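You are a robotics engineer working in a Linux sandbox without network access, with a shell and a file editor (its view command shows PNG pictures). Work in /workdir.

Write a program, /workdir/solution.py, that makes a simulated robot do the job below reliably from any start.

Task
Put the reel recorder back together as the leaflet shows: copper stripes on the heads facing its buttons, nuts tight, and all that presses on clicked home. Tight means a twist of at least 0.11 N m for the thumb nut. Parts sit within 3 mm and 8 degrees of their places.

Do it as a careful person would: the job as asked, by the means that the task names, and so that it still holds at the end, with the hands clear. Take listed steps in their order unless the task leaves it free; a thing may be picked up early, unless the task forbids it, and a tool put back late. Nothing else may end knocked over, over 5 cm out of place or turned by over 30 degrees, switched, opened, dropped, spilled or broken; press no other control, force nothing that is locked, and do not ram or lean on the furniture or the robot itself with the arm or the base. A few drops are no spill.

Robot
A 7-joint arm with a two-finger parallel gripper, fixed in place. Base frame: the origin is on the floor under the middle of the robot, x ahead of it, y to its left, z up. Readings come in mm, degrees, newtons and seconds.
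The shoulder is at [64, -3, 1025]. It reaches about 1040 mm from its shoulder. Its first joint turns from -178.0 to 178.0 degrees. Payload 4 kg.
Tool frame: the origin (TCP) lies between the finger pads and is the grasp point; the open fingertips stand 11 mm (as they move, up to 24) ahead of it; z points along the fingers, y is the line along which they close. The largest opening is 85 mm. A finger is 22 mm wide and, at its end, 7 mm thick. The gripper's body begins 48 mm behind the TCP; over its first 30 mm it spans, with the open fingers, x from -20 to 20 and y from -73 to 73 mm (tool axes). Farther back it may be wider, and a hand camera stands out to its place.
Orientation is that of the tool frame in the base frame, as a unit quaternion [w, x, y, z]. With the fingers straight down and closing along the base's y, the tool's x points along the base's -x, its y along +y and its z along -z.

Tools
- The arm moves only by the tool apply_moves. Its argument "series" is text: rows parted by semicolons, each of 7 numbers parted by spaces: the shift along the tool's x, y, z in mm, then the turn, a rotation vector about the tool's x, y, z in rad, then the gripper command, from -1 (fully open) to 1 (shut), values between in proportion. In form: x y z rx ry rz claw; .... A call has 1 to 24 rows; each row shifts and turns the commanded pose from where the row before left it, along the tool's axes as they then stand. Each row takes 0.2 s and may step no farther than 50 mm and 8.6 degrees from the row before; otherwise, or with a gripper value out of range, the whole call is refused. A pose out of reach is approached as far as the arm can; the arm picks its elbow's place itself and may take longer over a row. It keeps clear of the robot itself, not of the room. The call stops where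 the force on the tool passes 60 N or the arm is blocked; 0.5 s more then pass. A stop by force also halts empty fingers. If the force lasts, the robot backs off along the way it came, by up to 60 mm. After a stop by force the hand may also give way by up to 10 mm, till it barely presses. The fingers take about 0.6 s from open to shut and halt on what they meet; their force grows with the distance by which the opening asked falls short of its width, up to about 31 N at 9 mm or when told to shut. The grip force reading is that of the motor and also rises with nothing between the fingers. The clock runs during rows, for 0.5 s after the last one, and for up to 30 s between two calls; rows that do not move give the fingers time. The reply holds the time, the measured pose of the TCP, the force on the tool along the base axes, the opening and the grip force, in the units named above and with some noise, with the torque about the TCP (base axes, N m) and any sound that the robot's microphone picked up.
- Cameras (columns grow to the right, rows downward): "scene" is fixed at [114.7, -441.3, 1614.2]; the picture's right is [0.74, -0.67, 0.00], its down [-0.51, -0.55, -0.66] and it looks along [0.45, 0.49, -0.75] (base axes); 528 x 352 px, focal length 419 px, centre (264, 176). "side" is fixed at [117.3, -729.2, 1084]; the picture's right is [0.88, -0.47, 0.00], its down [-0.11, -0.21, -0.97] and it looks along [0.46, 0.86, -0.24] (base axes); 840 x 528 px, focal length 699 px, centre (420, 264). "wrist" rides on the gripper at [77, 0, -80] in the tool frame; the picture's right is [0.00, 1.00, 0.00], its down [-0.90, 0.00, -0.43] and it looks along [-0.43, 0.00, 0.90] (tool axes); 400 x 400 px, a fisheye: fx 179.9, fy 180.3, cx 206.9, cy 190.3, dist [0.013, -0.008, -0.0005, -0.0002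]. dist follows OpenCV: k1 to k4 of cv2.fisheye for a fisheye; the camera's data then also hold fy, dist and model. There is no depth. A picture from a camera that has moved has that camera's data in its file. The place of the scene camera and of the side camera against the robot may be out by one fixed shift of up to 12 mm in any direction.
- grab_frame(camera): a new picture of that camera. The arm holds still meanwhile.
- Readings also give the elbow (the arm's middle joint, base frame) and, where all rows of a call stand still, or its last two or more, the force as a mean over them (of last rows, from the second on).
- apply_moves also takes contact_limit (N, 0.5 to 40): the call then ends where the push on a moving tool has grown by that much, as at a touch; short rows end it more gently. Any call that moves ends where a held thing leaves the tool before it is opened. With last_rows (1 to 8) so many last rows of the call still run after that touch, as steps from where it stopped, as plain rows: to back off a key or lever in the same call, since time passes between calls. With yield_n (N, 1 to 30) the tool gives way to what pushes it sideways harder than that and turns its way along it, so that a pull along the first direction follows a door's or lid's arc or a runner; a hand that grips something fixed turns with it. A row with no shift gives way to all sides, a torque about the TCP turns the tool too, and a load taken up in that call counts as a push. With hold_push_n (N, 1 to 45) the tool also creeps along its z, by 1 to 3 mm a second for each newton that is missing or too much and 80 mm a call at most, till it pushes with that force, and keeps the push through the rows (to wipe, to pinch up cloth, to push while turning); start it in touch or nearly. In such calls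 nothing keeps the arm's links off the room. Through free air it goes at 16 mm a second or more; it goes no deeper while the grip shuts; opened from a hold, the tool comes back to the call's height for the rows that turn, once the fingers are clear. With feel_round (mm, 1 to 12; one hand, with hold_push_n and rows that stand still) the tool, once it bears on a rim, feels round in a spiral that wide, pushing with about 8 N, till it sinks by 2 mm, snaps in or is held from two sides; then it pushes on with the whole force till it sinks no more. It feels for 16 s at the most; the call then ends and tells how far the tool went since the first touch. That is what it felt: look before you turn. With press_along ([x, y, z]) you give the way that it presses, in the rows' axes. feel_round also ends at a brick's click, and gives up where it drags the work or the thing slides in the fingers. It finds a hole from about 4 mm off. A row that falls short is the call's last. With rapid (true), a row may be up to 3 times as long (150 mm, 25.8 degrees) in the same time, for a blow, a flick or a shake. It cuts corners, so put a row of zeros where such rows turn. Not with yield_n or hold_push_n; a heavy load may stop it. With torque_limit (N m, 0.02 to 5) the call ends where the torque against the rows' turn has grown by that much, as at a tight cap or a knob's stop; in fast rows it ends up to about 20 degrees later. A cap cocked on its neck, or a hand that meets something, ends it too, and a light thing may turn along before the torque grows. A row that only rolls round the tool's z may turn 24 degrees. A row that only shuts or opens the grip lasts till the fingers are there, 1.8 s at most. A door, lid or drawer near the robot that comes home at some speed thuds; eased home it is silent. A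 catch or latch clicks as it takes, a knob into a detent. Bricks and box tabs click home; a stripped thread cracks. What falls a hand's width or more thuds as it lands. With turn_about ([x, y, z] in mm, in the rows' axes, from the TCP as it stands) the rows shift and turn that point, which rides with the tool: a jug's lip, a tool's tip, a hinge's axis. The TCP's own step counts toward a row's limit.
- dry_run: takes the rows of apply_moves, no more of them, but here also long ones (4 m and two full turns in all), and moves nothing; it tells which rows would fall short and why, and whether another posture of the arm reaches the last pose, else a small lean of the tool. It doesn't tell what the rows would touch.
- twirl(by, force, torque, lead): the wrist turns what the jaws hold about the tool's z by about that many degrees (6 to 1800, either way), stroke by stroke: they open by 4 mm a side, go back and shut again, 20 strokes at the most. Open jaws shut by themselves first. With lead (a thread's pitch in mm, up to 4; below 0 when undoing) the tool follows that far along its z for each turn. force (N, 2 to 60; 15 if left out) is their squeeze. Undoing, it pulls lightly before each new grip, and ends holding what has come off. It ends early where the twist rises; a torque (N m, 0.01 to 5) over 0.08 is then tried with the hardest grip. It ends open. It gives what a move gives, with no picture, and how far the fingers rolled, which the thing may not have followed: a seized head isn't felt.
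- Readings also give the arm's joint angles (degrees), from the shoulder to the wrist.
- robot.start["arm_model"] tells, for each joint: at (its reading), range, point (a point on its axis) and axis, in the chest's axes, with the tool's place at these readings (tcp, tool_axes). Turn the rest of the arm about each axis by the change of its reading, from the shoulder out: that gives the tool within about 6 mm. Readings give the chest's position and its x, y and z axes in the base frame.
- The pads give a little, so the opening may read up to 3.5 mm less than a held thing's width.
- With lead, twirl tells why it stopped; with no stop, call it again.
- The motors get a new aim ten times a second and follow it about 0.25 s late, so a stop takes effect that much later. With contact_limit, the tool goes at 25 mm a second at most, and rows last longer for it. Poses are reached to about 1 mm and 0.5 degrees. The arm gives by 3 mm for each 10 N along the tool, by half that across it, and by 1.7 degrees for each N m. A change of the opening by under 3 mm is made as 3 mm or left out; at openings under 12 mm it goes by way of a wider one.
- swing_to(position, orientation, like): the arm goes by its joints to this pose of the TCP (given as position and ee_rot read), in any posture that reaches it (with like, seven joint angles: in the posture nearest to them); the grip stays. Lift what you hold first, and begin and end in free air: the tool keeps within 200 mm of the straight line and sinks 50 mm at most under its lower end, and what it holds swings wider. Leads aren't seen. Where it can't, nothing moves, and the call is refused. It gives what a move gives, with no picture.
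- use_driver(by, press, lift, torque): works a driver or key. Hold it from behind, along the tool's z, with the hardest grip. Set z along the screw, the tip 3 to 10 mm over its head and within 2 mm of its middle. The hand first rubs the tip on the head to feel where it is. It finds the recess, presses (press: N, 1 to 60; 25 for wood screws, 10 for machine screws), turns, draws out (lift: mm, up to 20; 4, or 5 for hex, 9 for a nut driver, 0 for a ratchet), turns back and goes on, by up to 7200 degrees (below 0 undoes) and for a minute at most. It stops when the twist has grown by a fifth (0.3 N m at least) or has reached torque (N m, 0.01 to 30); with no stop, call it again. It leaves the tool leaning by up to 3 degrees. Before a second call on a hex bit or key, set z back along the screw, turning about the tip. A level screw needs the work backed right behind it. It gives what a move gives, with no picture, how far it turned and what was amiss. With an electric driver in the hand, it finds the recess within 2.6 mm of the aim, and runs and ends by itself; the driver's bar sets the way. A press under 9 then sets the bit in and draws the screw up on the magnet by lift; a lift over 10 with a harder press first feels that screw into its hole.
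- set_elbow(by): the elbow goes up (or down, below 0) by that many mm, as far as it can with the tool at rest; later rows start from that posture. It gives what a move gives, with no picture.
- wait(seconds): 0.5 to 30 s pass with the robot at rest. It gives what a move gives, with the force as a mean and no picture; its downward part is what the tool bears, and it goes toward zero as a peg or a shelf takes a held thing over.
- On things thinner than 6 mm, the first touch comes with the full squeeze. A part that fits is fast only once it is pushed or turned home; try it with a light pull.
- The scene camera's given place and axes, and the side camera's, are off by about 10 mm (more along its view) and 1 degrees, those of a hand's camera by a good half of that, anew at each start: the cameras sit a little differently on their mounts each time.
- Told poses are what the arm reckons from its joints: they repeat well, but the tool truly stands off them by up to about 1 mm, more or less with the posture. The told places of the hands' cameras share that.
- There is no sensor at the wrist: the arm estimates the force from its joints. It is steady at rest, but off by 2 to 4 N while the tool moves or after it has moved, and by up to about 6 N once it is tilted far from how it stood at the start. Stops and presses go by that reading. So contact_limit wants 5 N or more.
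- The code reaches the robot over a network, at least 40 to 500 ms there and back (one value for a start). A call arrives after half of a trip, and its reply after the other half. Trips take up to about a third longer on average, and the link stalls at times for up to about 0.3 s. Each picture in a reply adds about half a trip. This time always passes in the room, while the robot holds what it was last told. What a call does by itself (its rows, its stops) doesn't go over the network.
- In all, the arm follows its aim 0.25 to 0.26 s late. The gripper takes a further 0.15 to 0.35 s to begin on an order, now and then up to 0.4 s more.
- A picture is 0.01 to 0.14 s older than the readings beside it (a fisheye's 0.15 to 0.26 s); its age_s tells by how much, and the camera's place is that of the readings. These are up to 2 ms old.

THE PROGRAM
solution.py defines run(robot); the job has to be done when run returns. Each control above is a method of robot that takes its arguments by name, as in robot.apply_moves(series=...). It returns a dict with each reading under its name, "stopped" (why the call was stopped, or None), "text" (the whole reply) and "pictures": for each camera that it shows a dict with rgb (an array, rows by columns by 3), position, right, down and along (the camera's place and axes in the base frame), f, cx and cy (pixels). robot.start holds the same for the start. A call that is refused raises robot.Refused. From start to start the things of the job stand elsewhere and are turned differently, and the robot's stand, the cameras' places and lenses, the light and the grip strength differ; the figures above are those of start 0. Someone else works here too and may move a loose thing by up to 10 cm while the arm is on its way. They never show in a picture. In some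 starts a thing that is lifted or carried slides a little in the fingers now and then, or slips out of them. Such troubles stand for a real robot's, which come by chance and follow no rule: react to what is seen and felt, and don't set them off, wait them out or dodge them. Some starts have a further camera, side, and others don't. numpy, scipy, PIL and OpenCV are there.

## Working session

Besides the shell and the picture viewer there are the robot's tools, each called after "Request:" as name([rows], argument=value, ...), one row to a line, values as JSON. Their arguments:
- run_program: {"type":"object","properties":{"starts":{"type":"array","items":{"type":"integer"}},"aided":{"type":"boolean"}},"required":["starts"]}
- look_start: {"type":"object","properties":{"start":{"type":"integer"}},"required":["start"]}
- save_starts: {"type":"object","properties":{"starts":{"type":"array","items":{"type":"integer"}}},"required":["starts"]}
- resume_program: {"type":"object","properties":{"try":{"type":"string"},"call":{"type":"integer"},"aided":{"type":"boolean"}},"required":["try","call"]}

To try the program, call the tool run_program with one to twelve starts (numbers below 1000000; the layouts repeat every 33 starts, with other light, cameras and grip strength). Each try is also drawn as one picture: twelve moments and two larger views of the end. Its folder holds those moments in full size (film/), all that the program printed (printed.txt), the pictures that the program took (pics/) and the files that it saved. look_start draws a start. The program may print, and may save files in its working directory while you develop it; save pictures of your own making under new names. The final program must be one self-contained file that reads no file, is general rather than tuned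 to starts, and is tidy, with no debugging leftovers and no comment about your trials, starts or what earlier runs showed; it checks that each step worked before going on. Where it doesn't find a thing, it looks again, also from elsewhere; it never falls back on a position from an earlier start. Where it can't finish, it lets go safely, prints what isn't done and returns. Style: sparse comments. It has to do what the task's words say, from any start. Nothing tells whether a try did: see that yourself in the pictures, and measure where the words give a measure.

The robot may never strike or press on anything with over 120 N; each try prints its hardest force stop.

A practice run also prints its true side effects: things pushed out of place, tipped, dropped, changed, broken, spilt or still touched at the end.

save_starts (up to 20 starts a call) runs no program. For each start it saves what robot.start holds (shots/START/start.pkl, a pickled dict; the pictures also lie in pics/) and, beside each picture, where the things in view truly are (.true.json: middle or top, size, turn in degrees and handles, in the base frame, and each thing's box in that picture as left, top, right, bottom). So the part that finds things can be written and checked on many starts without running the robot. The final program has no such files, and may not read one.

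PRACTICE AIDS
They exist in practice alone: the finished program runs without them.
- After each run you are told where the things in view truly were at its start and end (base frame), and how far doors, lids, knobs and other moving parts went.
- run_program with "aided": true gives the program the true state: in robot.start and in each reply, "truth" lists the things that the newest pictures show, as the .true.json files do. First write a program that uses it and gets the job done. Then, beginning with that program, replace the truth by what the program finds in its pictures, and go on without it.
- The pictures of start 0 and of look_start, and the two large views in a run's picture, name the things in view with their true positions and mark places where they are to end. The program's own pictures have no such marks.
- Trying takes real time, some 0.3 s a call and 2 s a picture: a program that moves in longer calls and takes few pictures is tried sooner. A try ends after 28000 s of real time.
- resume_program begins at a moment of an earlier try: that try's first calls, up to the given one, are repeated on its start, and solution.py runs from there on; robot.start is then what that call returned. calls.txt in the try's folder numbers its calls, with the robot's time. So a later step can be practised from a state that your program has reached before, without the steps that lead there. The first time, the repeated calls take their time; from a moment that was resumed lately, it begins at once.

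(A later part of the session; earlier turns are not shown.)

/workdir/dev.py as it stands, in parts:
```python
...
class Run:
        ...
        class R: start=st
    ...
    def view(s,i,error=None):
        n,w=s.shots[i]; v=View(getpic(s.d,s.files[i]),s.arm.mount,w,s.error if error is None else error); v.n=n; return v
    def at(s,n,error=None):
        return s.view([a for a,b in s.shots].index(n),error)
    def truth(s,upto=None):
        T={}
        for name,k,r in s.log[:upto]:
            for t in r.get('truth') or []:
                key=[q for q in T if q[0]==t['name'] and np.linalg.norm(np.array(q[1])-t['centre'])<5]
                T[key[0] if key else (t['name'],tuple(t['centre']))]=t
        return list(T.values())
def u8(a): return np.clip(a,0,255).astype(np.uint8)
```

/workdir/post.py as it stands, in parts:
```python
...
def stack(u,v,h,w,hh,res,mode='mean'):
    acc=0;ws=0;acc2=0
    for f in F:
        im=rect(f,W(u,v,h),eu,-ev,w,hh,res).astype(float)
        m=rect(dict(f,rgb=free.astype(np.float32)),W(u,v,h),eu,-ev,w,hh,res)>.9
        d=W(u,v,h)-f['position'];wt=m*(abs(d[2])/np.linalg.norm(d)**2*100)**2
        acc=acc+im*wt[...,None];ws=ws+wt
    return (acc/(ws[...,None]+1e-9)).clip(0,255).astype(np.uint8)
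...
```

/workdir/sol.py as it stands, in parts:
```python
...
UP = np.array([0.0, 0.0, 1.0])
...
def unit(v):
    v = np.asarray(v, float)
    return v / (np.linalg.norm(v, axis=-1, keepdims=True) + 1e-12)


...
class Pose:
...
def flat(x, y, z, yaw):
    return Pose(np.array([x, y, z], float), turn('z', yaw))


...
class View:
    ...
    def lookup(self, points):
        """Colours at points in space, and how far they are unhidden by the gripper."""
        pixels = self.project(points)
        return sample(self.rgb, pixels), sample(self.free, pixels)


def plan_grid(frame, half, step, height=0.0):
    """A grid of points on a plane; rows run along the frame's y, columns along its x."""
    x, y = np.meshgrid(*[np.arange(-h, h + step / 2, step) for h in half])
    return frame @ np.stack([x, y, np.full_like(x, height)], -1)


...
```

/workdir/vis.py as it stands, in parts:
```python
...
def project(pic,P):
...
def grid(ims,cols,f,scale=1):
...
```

```bash
cd /workdir && cat vis.py | sed -n 1,60p && cat >> dev.py <<'E'
def patch(v,c,half=40,px=160):
    """virtual pinhole picture round point c (up = world up as far as possible)"""
    d=unit(c-v.camera.p); right=unit(np.cross(d,UP)) if abs(d[2])<.98 else v.camera.R[:,0]; down=np.cross(d,right)
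    a=np.linspace(-half,half,px); x,y=np.meshgrid(a,a)
    pts=c+x[...,None]*right+y[...,None]*down
    return cv2.remap(v.rgb,v.project(pts).astype(np.float32),None,cv2.INTER_CUBIC)
E
cat > t4.py <<'E'
from dev import *
r=Run(sys.argv[1]); ims=[]
for n,name,c in r.data['marks']:
    v=r.at(n); im=u8(patch(v,c,75 if 'tape' in name else 32,200)).copy(); cv2.putText(im,name,(2,12),0,.4,(255,255,0)); ims.append(im)
grid(ims,7,'v/a.png')
E
python3 t4.py runs/012_start0
```

```text
import numpy as np, pickle, cv2
from PIL import Image
def project(pic,P):
    P=np.asarray(P,float)
    A=np.array([pic['right'],pic['down'],pic['along']],float)
    q=(P-np.array(pic['position']))@A.T
    if 'dist' in pic:
        r=np.hypot(q[...,0],q[...,1])+1e-9; th=np.arctan2(r,q[...,2]); k=pic['dist']
        t2=th*th; td=th*(1+t2*(k[0]+t2*(k[1]+t2*(k[2]+t2*k[3]))))
        return np.stack([pic['cx']+pic['f']*td*q[...,0]/r,pic['cy']+pic['fy']*td*q[...,1]/r],-1)
    return np.stack([pic['cx']+pic['f']*q[...,0]/q[...,2],pic['cy']+pic['f']*q[...,1]/q[...,2]],-1)
def rect(pic,c,ex,ey,w,h,res):
    u=(np.arange(int(w/res))-int(w/res)/2+.5)*res; v=(np.arange(int(h/res))-int(h/res)/2+.5)*res
    P=np.array(c)+u[None,:,None]*np.array(ex)+v[:,None,None]*np.array(ey)
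    m=project(pic,P).astype(np.float32)
    return cv2.remap(pic['rgb'],m[...,0],m[...,1],cv2.INTER_CUBIC)
def load(f): return pickle.load(open(f,'rb'))
def grid(ims,cols,f,scale=1):
    h=max(m.shape[0] for m in ims);w=max(m.shape[1] for m in ims)
    W=np.zeros((h*((len(ims)+cols-1)//cols),w*cols,3),np.uint8)
    for i,m in enumerate(ims):
        if m.ndim==2: m=np.dstack([m]*3)
        W[(i//cols)*h:(i//cols)*h+m.shape[0],(i%cols)*w:(i%cols)*w+m.shape[1]]=m
    if scale!=1: W=cv2.resize(W,None,fx=scale,fy=scale,interpolation=cv2.INTER_CUBIC)
    Image.fromarray(W).save(f)
```

View /workdir/v/a.png

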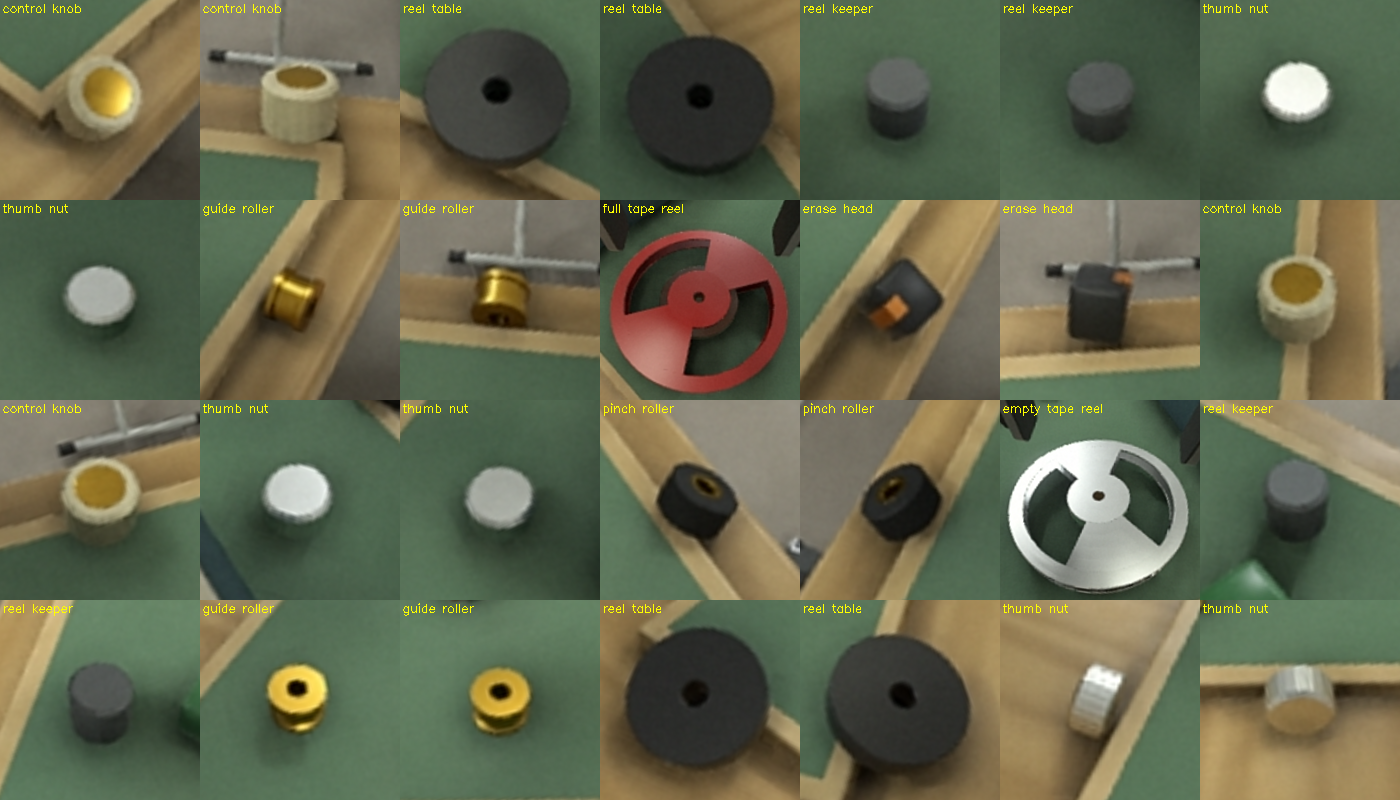

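```bash
cd /workdir && cat > t4.py <<'E'
from dev import *
ims=[]
for d in sys.argv[1:]:
  r=Run(d)
  for n,name,c in r.data['marks']:
    v=r.at(n); im=u8(patch(v,c,75 if 'tape' in name else 30,130)).copy(); cv2.putText(im,name[:12],(2,10),0,.35,(255,255,0)); ims.append(im)
grid(ims,12,'v/a.png')
E
python3 t4.py runs/011_start2 runs/012_start6 runs/012_start9; cp v/a.png v/b.png;  python3 t4.py runs/012_start16 runs/012_start25 runs/012_start28
```

```text
(no output)
```

View /workdir/v/b.png

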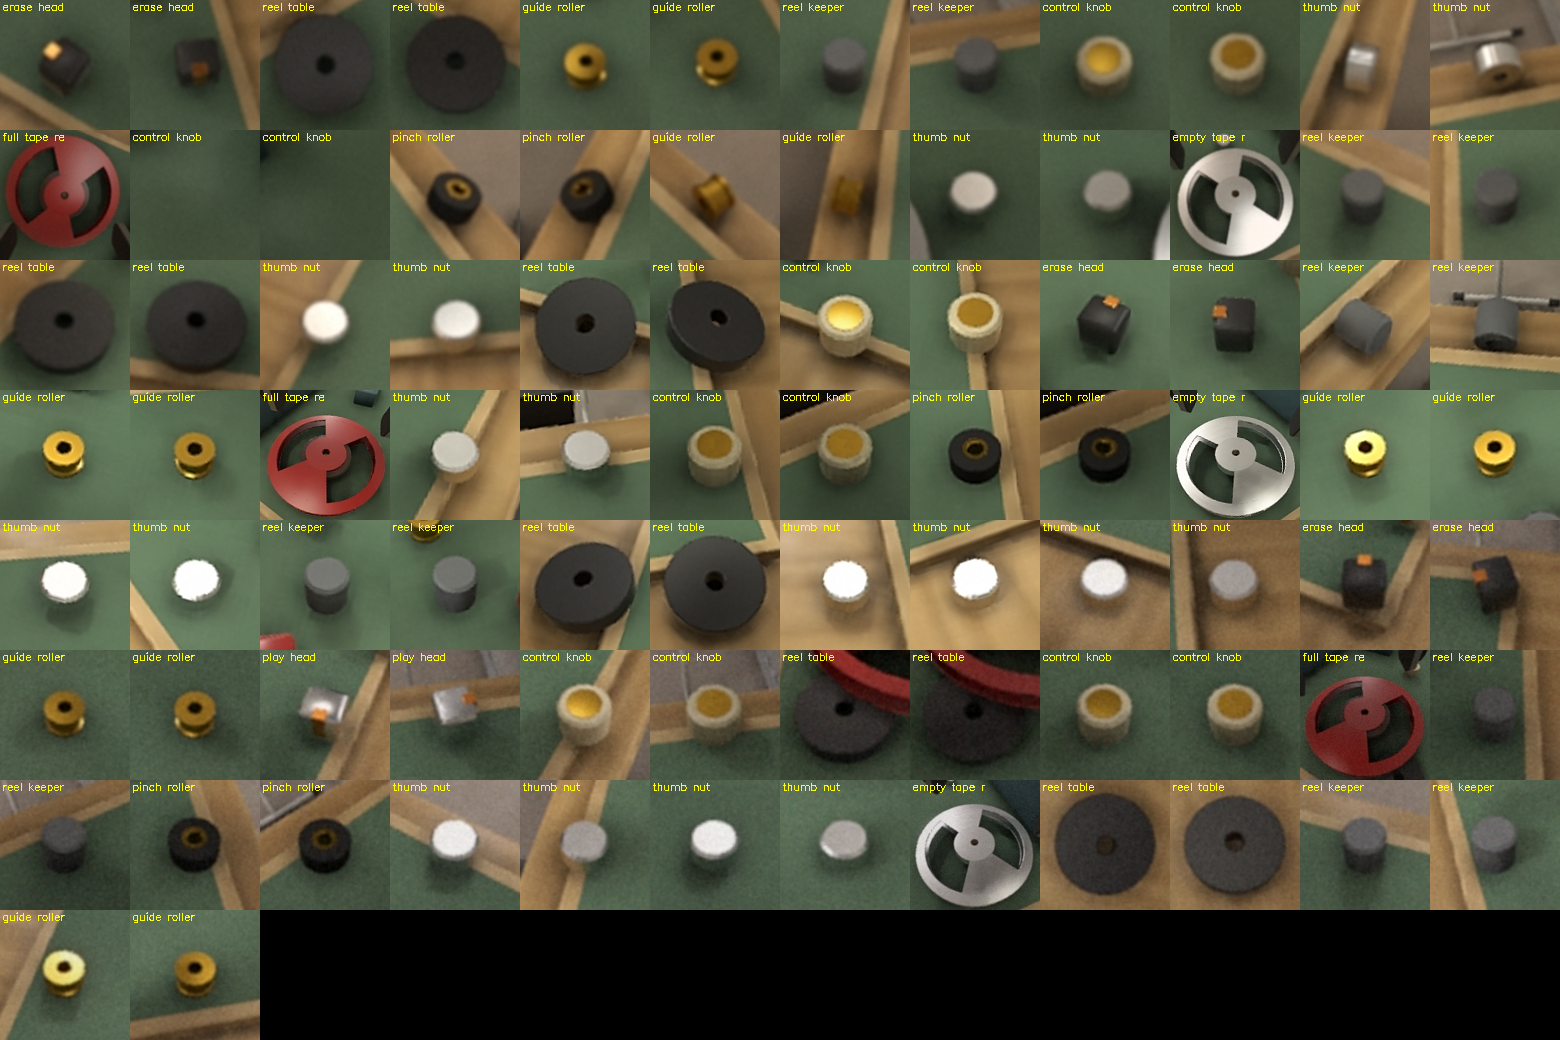

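View /workdir/v/a.png

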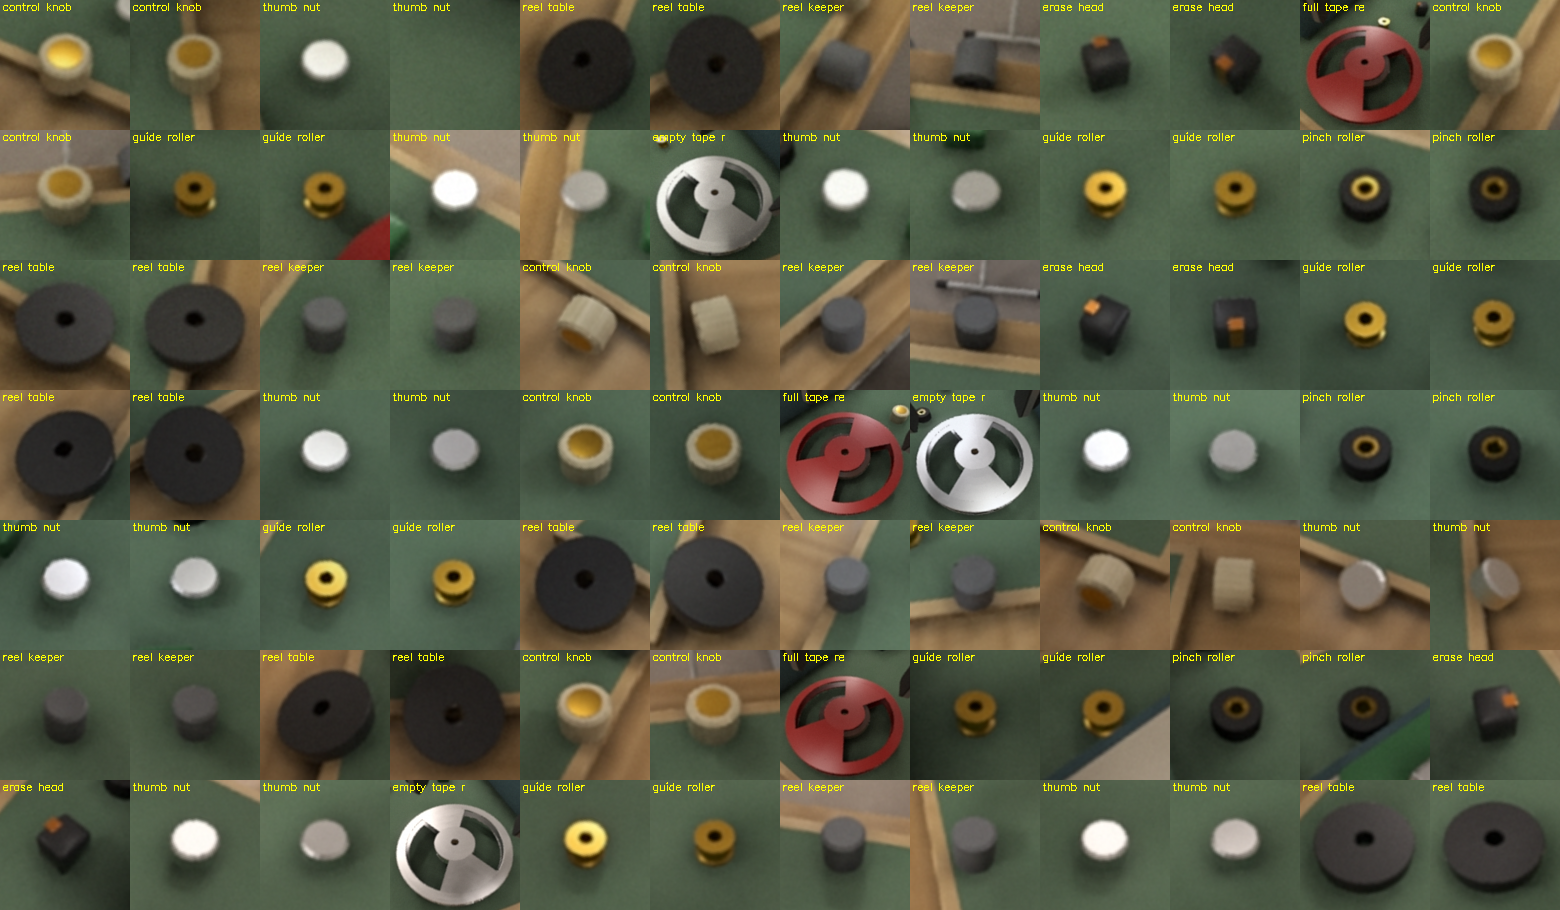

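```bash
cd /workdir
cat >> dev.py <<'E'
RUNS=['runs/011_start2']+['runs/012_start%d'%i for i in (0,6,9,16,25,28)]
def frames(r): return Pose(*r.data['board']),Pose(*r.data['deck'])
E
cat > t5.py <<'E'
from dev import *
def feat(rgb):
    l=np.log(rgb+6); return np.stack([l[...,0]-l[...,1],l[...,2]-l[...,1],l.mean(-1)],-1)
for d in RUNS:
    r=Run(d); board,deck=frames(r); out=[]
    S={'mat':np.vstack([plan_grid(board@flat(s*310,-20,0,0),(130,140),6).reshape(-1,3) for s in (-1,1)]),
       'table':np.vstack([plan_grid(board@flat(s*525,0,-9,0),(45,170),6).reshape(-1,3) for s in (-1,1)]),
       'border':np.vstack([plan_grid(board@flat(0,-176,0,0),(450,.1),3).reshape(-1,3)]),
       'plate':plan_grid(deck,(130,100),6).reshape(-1,3)}
    for i in range(3,len(r.shots),1):
        v=r.view(i); row=[]
        for k,P in S.items():
            c,f=v.lookup(P); ok=(f>.9)&(np.linalg.norm(P-v.camera.p,axis=1)<330)
            row.append(np.median(feat(c[ok]),0) if ok.sum()>60 else np.full(3,np.nan))
        out.append(row)
    out=np.array(out); print(d,'mat',np.nanmean(out[:,0],0),np.nanstd(out[:,0],0))
    for j,k in enumerate(S):
        if j: e=out[:,j]-out[:,0]; print('    ',k,np.nanmean(e,0),np.nanstd(e,0),end='')
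    print()
E
python3 t5.py 2>&1 | grep -v Warn; cat > t6.py <<'E'
from dev import *
r=Run('runs/012_start0'); r2=Run('runs/012_start9')
grid([u8(r.view(i).rgb) for i in (11,13,16,17,20)]+[u8(r2.view(i).rgb) for i in (11,13,16,17,20)],5,'v/a.png',.8)
seen=set()
for d in RUNS:
    for t in Run(d).truth():
        if t['name'] not in seen: seen.add(t['name']); print({k:v for k,v in t.items() if k not in('box',)})
E
python3 t6.py
```

```text
runs/011_start2 mat [-0.15 -0.26  4.47] [0.05 0.03 0.19]
     table [ 0.42 -0.2   0.29] [0.01 0.01 0.1 ]     border [ 0.34 -0.08  0.38] [0.03 0.05 0.07]     plate [0.19 0.1  0.6 ] [0.08 0.04 0.28]
runs/012_start0 mat [-0.23 -0.24  4.65] [0.05 0.03 0.16]
     table [ 0.41 -0.17  0.2 ] [0.03 0.04 0.12]     border [ 0.36 -0.09  0.37] [0.01 0.02 0.08]     plate [0.22 0.09 0.51] [0.08 0.04 0.21]
runs/012_start6 mat [-0.17 -0.26  4.7 ] [0.07 0.03 0.2 ]
     table [ 0.41 -0.18  0.23] [0.01 0.03 0.05]     border [ 0.34 -0.09  0.39] [0.05 0.04 0.13]     plate [0.17 0.08 0.51] [0.11 0.05 0.35]
runs/012_start9 mat [-0.15 -0.21  4.53] [0.07 0.04 0.22]
     table [ 0.41 -0.19  0.22] [0.01 0.01 0.06]     border [ 0.34 -0.09  0.36] [0.05 0.04 0.16]     plate [0.17 0.08 0.51] [0.1  0.05 0.31]
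runs/012_start16 mat [-0.17 -0.25  4.55] [0.05 0.03 0.17]
     table [ 0.39 -0.17  0.23] [0.09 0.08 0.12]     border [ 0.34 -0.08  0.4 ] [0.03 0.05 0.07]     plate [0.2  0.09 0.57] [0.09 0.05 0.28]
runs/012_start25 mat [-0.18 -0.19  4.58] [0.06 0.03 0.2 ]
     table [ 0.41 -0.19  0.29] [0.02 0.02 0.07]     border [ 0.34 -0.08  0.4 ] [0.02 0.02 0.07]     plate [0.19 0.08 0.53] [0.09 0.04 0.28]
runs/012_start28 mat [-0.12 -0.22  4.54] [0.07 0.04 0.21]
     table [ 0.41 -0.19  0.24] [0.01 0.01 0.08]     border [ 0.32 -0.11  0.32] [0.08 0.05 0.21]     plate [0.17 0.07 0.5 ] [0.11 0.05 0.34]
{'name': 'reel recorder deck', 'centre': [672.0, 119.0, 804.0], 'size': [300.0, 235.0, 111.0], 'yaw': -90.0, 'tilt': 0, 'foot_top_z': [749.0, 860.0]}
{'name': 'reel table', 'centre': [712.0, 554.0, 754.0], 'size': [46.0, 44.0, 10.0], 'yaw': 135.0, 'tilt': 0, 'foot_top_z': [749.0, 759.0]}
{'name': 'full tape reel', 'centre': [738.0, 374.0, 767.0], 'size': [127.0, 124.0, 12.0], 'yaw': -90.0, 'tilt': 0, 'foot_top_z': [761.0, 773.0]}
{'name': 'guide roller', 'centre': [550.0, 533.0, 755.0], 'size': [18.0, 18.0, 12.0], 'yaw': 64.0, 'tilt': 0, 'foot_top_z': [749.0, 761.0]}
{'name': 'empty tape reel', 'centre': [736.0, -136.0, 767.0], 'size': [127.0, 124.0, 12.0], 'yaw': -90.0, 'tilt': 0, 'foot_top_z': [761.0, 773.0]}
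{'name': 'pinch roller', 'centre': [451.0, -25.0, 751.0], 'size': [24.0, 24.0, 12.0], 'yaw': -176.0, 'tilt': 26, 'foot_top_z': [740.0, 762.0]}
{'name': 'reel keeper', 'centre': [484.0, 500.0, 759.0], 'size': [20.0, 20.0, 20.0], 'yaw': -52.0, 'tilt': 0, 'foot_top_z': [749.0, 769.0]}
{'name': 'control knob', 'centre': [564.0, 471.0, 757.0], 'size': [24.0, 24.0, 17.0], 'yaw': -54.0, 'tilt': 0, 'foot_top_z': [749.0, 766.0]}
{'name': 'thumb nut', 'centre': [449.0, 419.0, 751.0], 'size': [22.0, 22.0, 12.0], 'yaw': -90.0, 'tilt': 90, 'foot_top_z': [736.0, 766.0]}
{'name': 'erase head', 'centre': [607.0, 555.0, 759.0], 'size': [20.0, 18.0, 20.0], 'yaw': 84.0, 'tilt': 0, 'foot_top_z': [749.0, 769.0]}
{'name': 'play head', 'centre': [376.0, 438.0, 759.0], 'size': [20.0, 18.0, 20.0], 'yaw': -172.0, 'tilt': 0, 'foot_top_z': [749.0, 769.0]}
```

View /workdir/v/a.png

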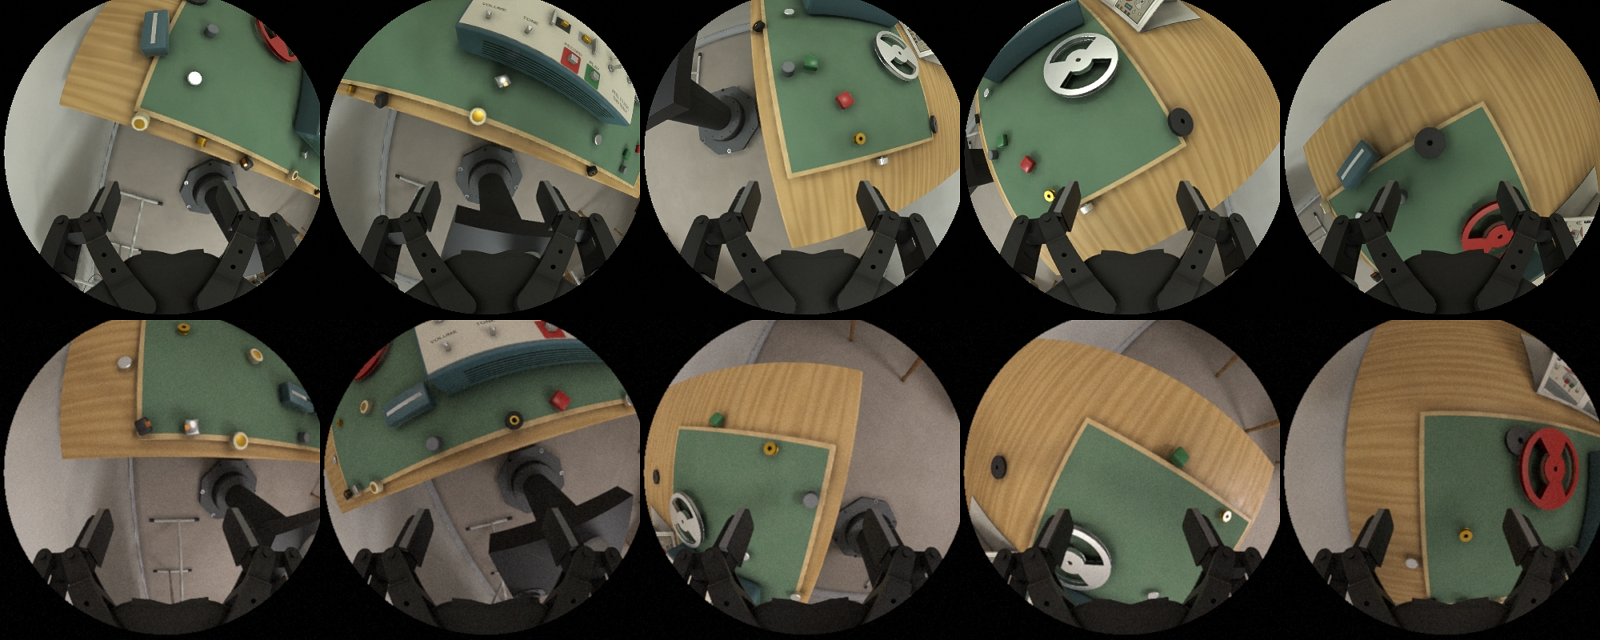

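```bash
cd /workdir && ls runs/004_start0 runs/006_start0 | head -60 | tr '\n' ' '; cat > t7.py <<'E'
from dev import *
r=Run('runs/012_start0'); r9=Run('runs/012_start9'); ims=[]
def best(r,c,k,half,px=260):
    V=[r.view(i) for i in range(11,len(r.shots))]
    V=[v for v in V if v.lookup(np.array([c+d for d in ([0,0,0],[half*.6,0,0],[-half*.6,0,0],[0,half*.6,0],[0,-half*.6,0])]))[1].min()>.9]
    V.sort(key=lambda v:np.linalg.norm(v.camera.p-c))
    return [u8(patch(v,c,half,px)) for v in V[:k]]
def hit(v,px,z):
    o=least_squares(lambda x:v.project(np.r_[x,z])-px,v.camera.p[:2]).x; return np.r_[o,z]
c=hit(r.view(11),np.array([155,32])/.8,762); print(c); ims+=best(r,c,3,55)
c=hit(r9.view(13),np.array([410-320,405-320])/.8,770); print(c); ims+=best(r9,c,3,55)
c=hit(r.view(16),np.array([845-640,100])/.8,757); print(c); ims+=best(r,c,2,25)
c=hit(r.view(16),np.array([811-640,64])/.8,757); print(c); ims+=best(r,c,2,25)
c=hit(r.view(13),np.array([502-320,81])/.8,764); print(c); ims+=best(r,c,2,25)
for n,name,c in r.data['marks']:
    if 'tape' in name:
        v=r.at(n); g=plan_grid(Pose(c+UP*6,np.eye(3)),(70,70),140/259.); ims.append(u8(cv2.remap(v.rgb,v.project(g).astype(np.float32),None,cv2.INTER_CUBIC)))
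        ims+=best(r,c,3,70)[1:]
grid(ims,6,'v/a.png')
E
python3 t7.py
```

```text
runs/004_start0: calls.txt claw-0.5.pkl claw-1.pkl claw0.25.pkl claw0.5.pkl claw0.75.pkl claw0.pkl claw1.pkl deck0.pkl deck1.pkl deck10.pkl deck11.pkl deck2.pkl deck3.pkl deck4.pkl deck5.pkl deck6.pkl deck7.pkl deck8.pkl deck9.pkl film film.png part0.pkl part1.pkl part10.pkl part11.pkl part12.pkl part13.pkl part14.pkl part2.pkl part3.pkl part4.pkl part5.pkl part6.pkl part7.pkl part8.pkl part9.pkl pics printed.txt solution.py  runs/006_start0: calls.txt film film.png green_hand.pkl green_pre.pkl green_s0.pkl green_s1.pkl grip-28_20.pkl grip61_20.pkl grip61_35.pkl grip61_85.pkl guide_hand.pkl guide_pre.pkl guide_s0.pkl guide_s1.pkl keeper_hand.pkl keeper_pre.pkl [487.69 622.21 762.  ]
[448.1  227.61 770.  ]
[ 472.72 -206.91  757.  ]
[ 430.57 -137.72  757.  ]
[424.6  222.75 764.  ]
```

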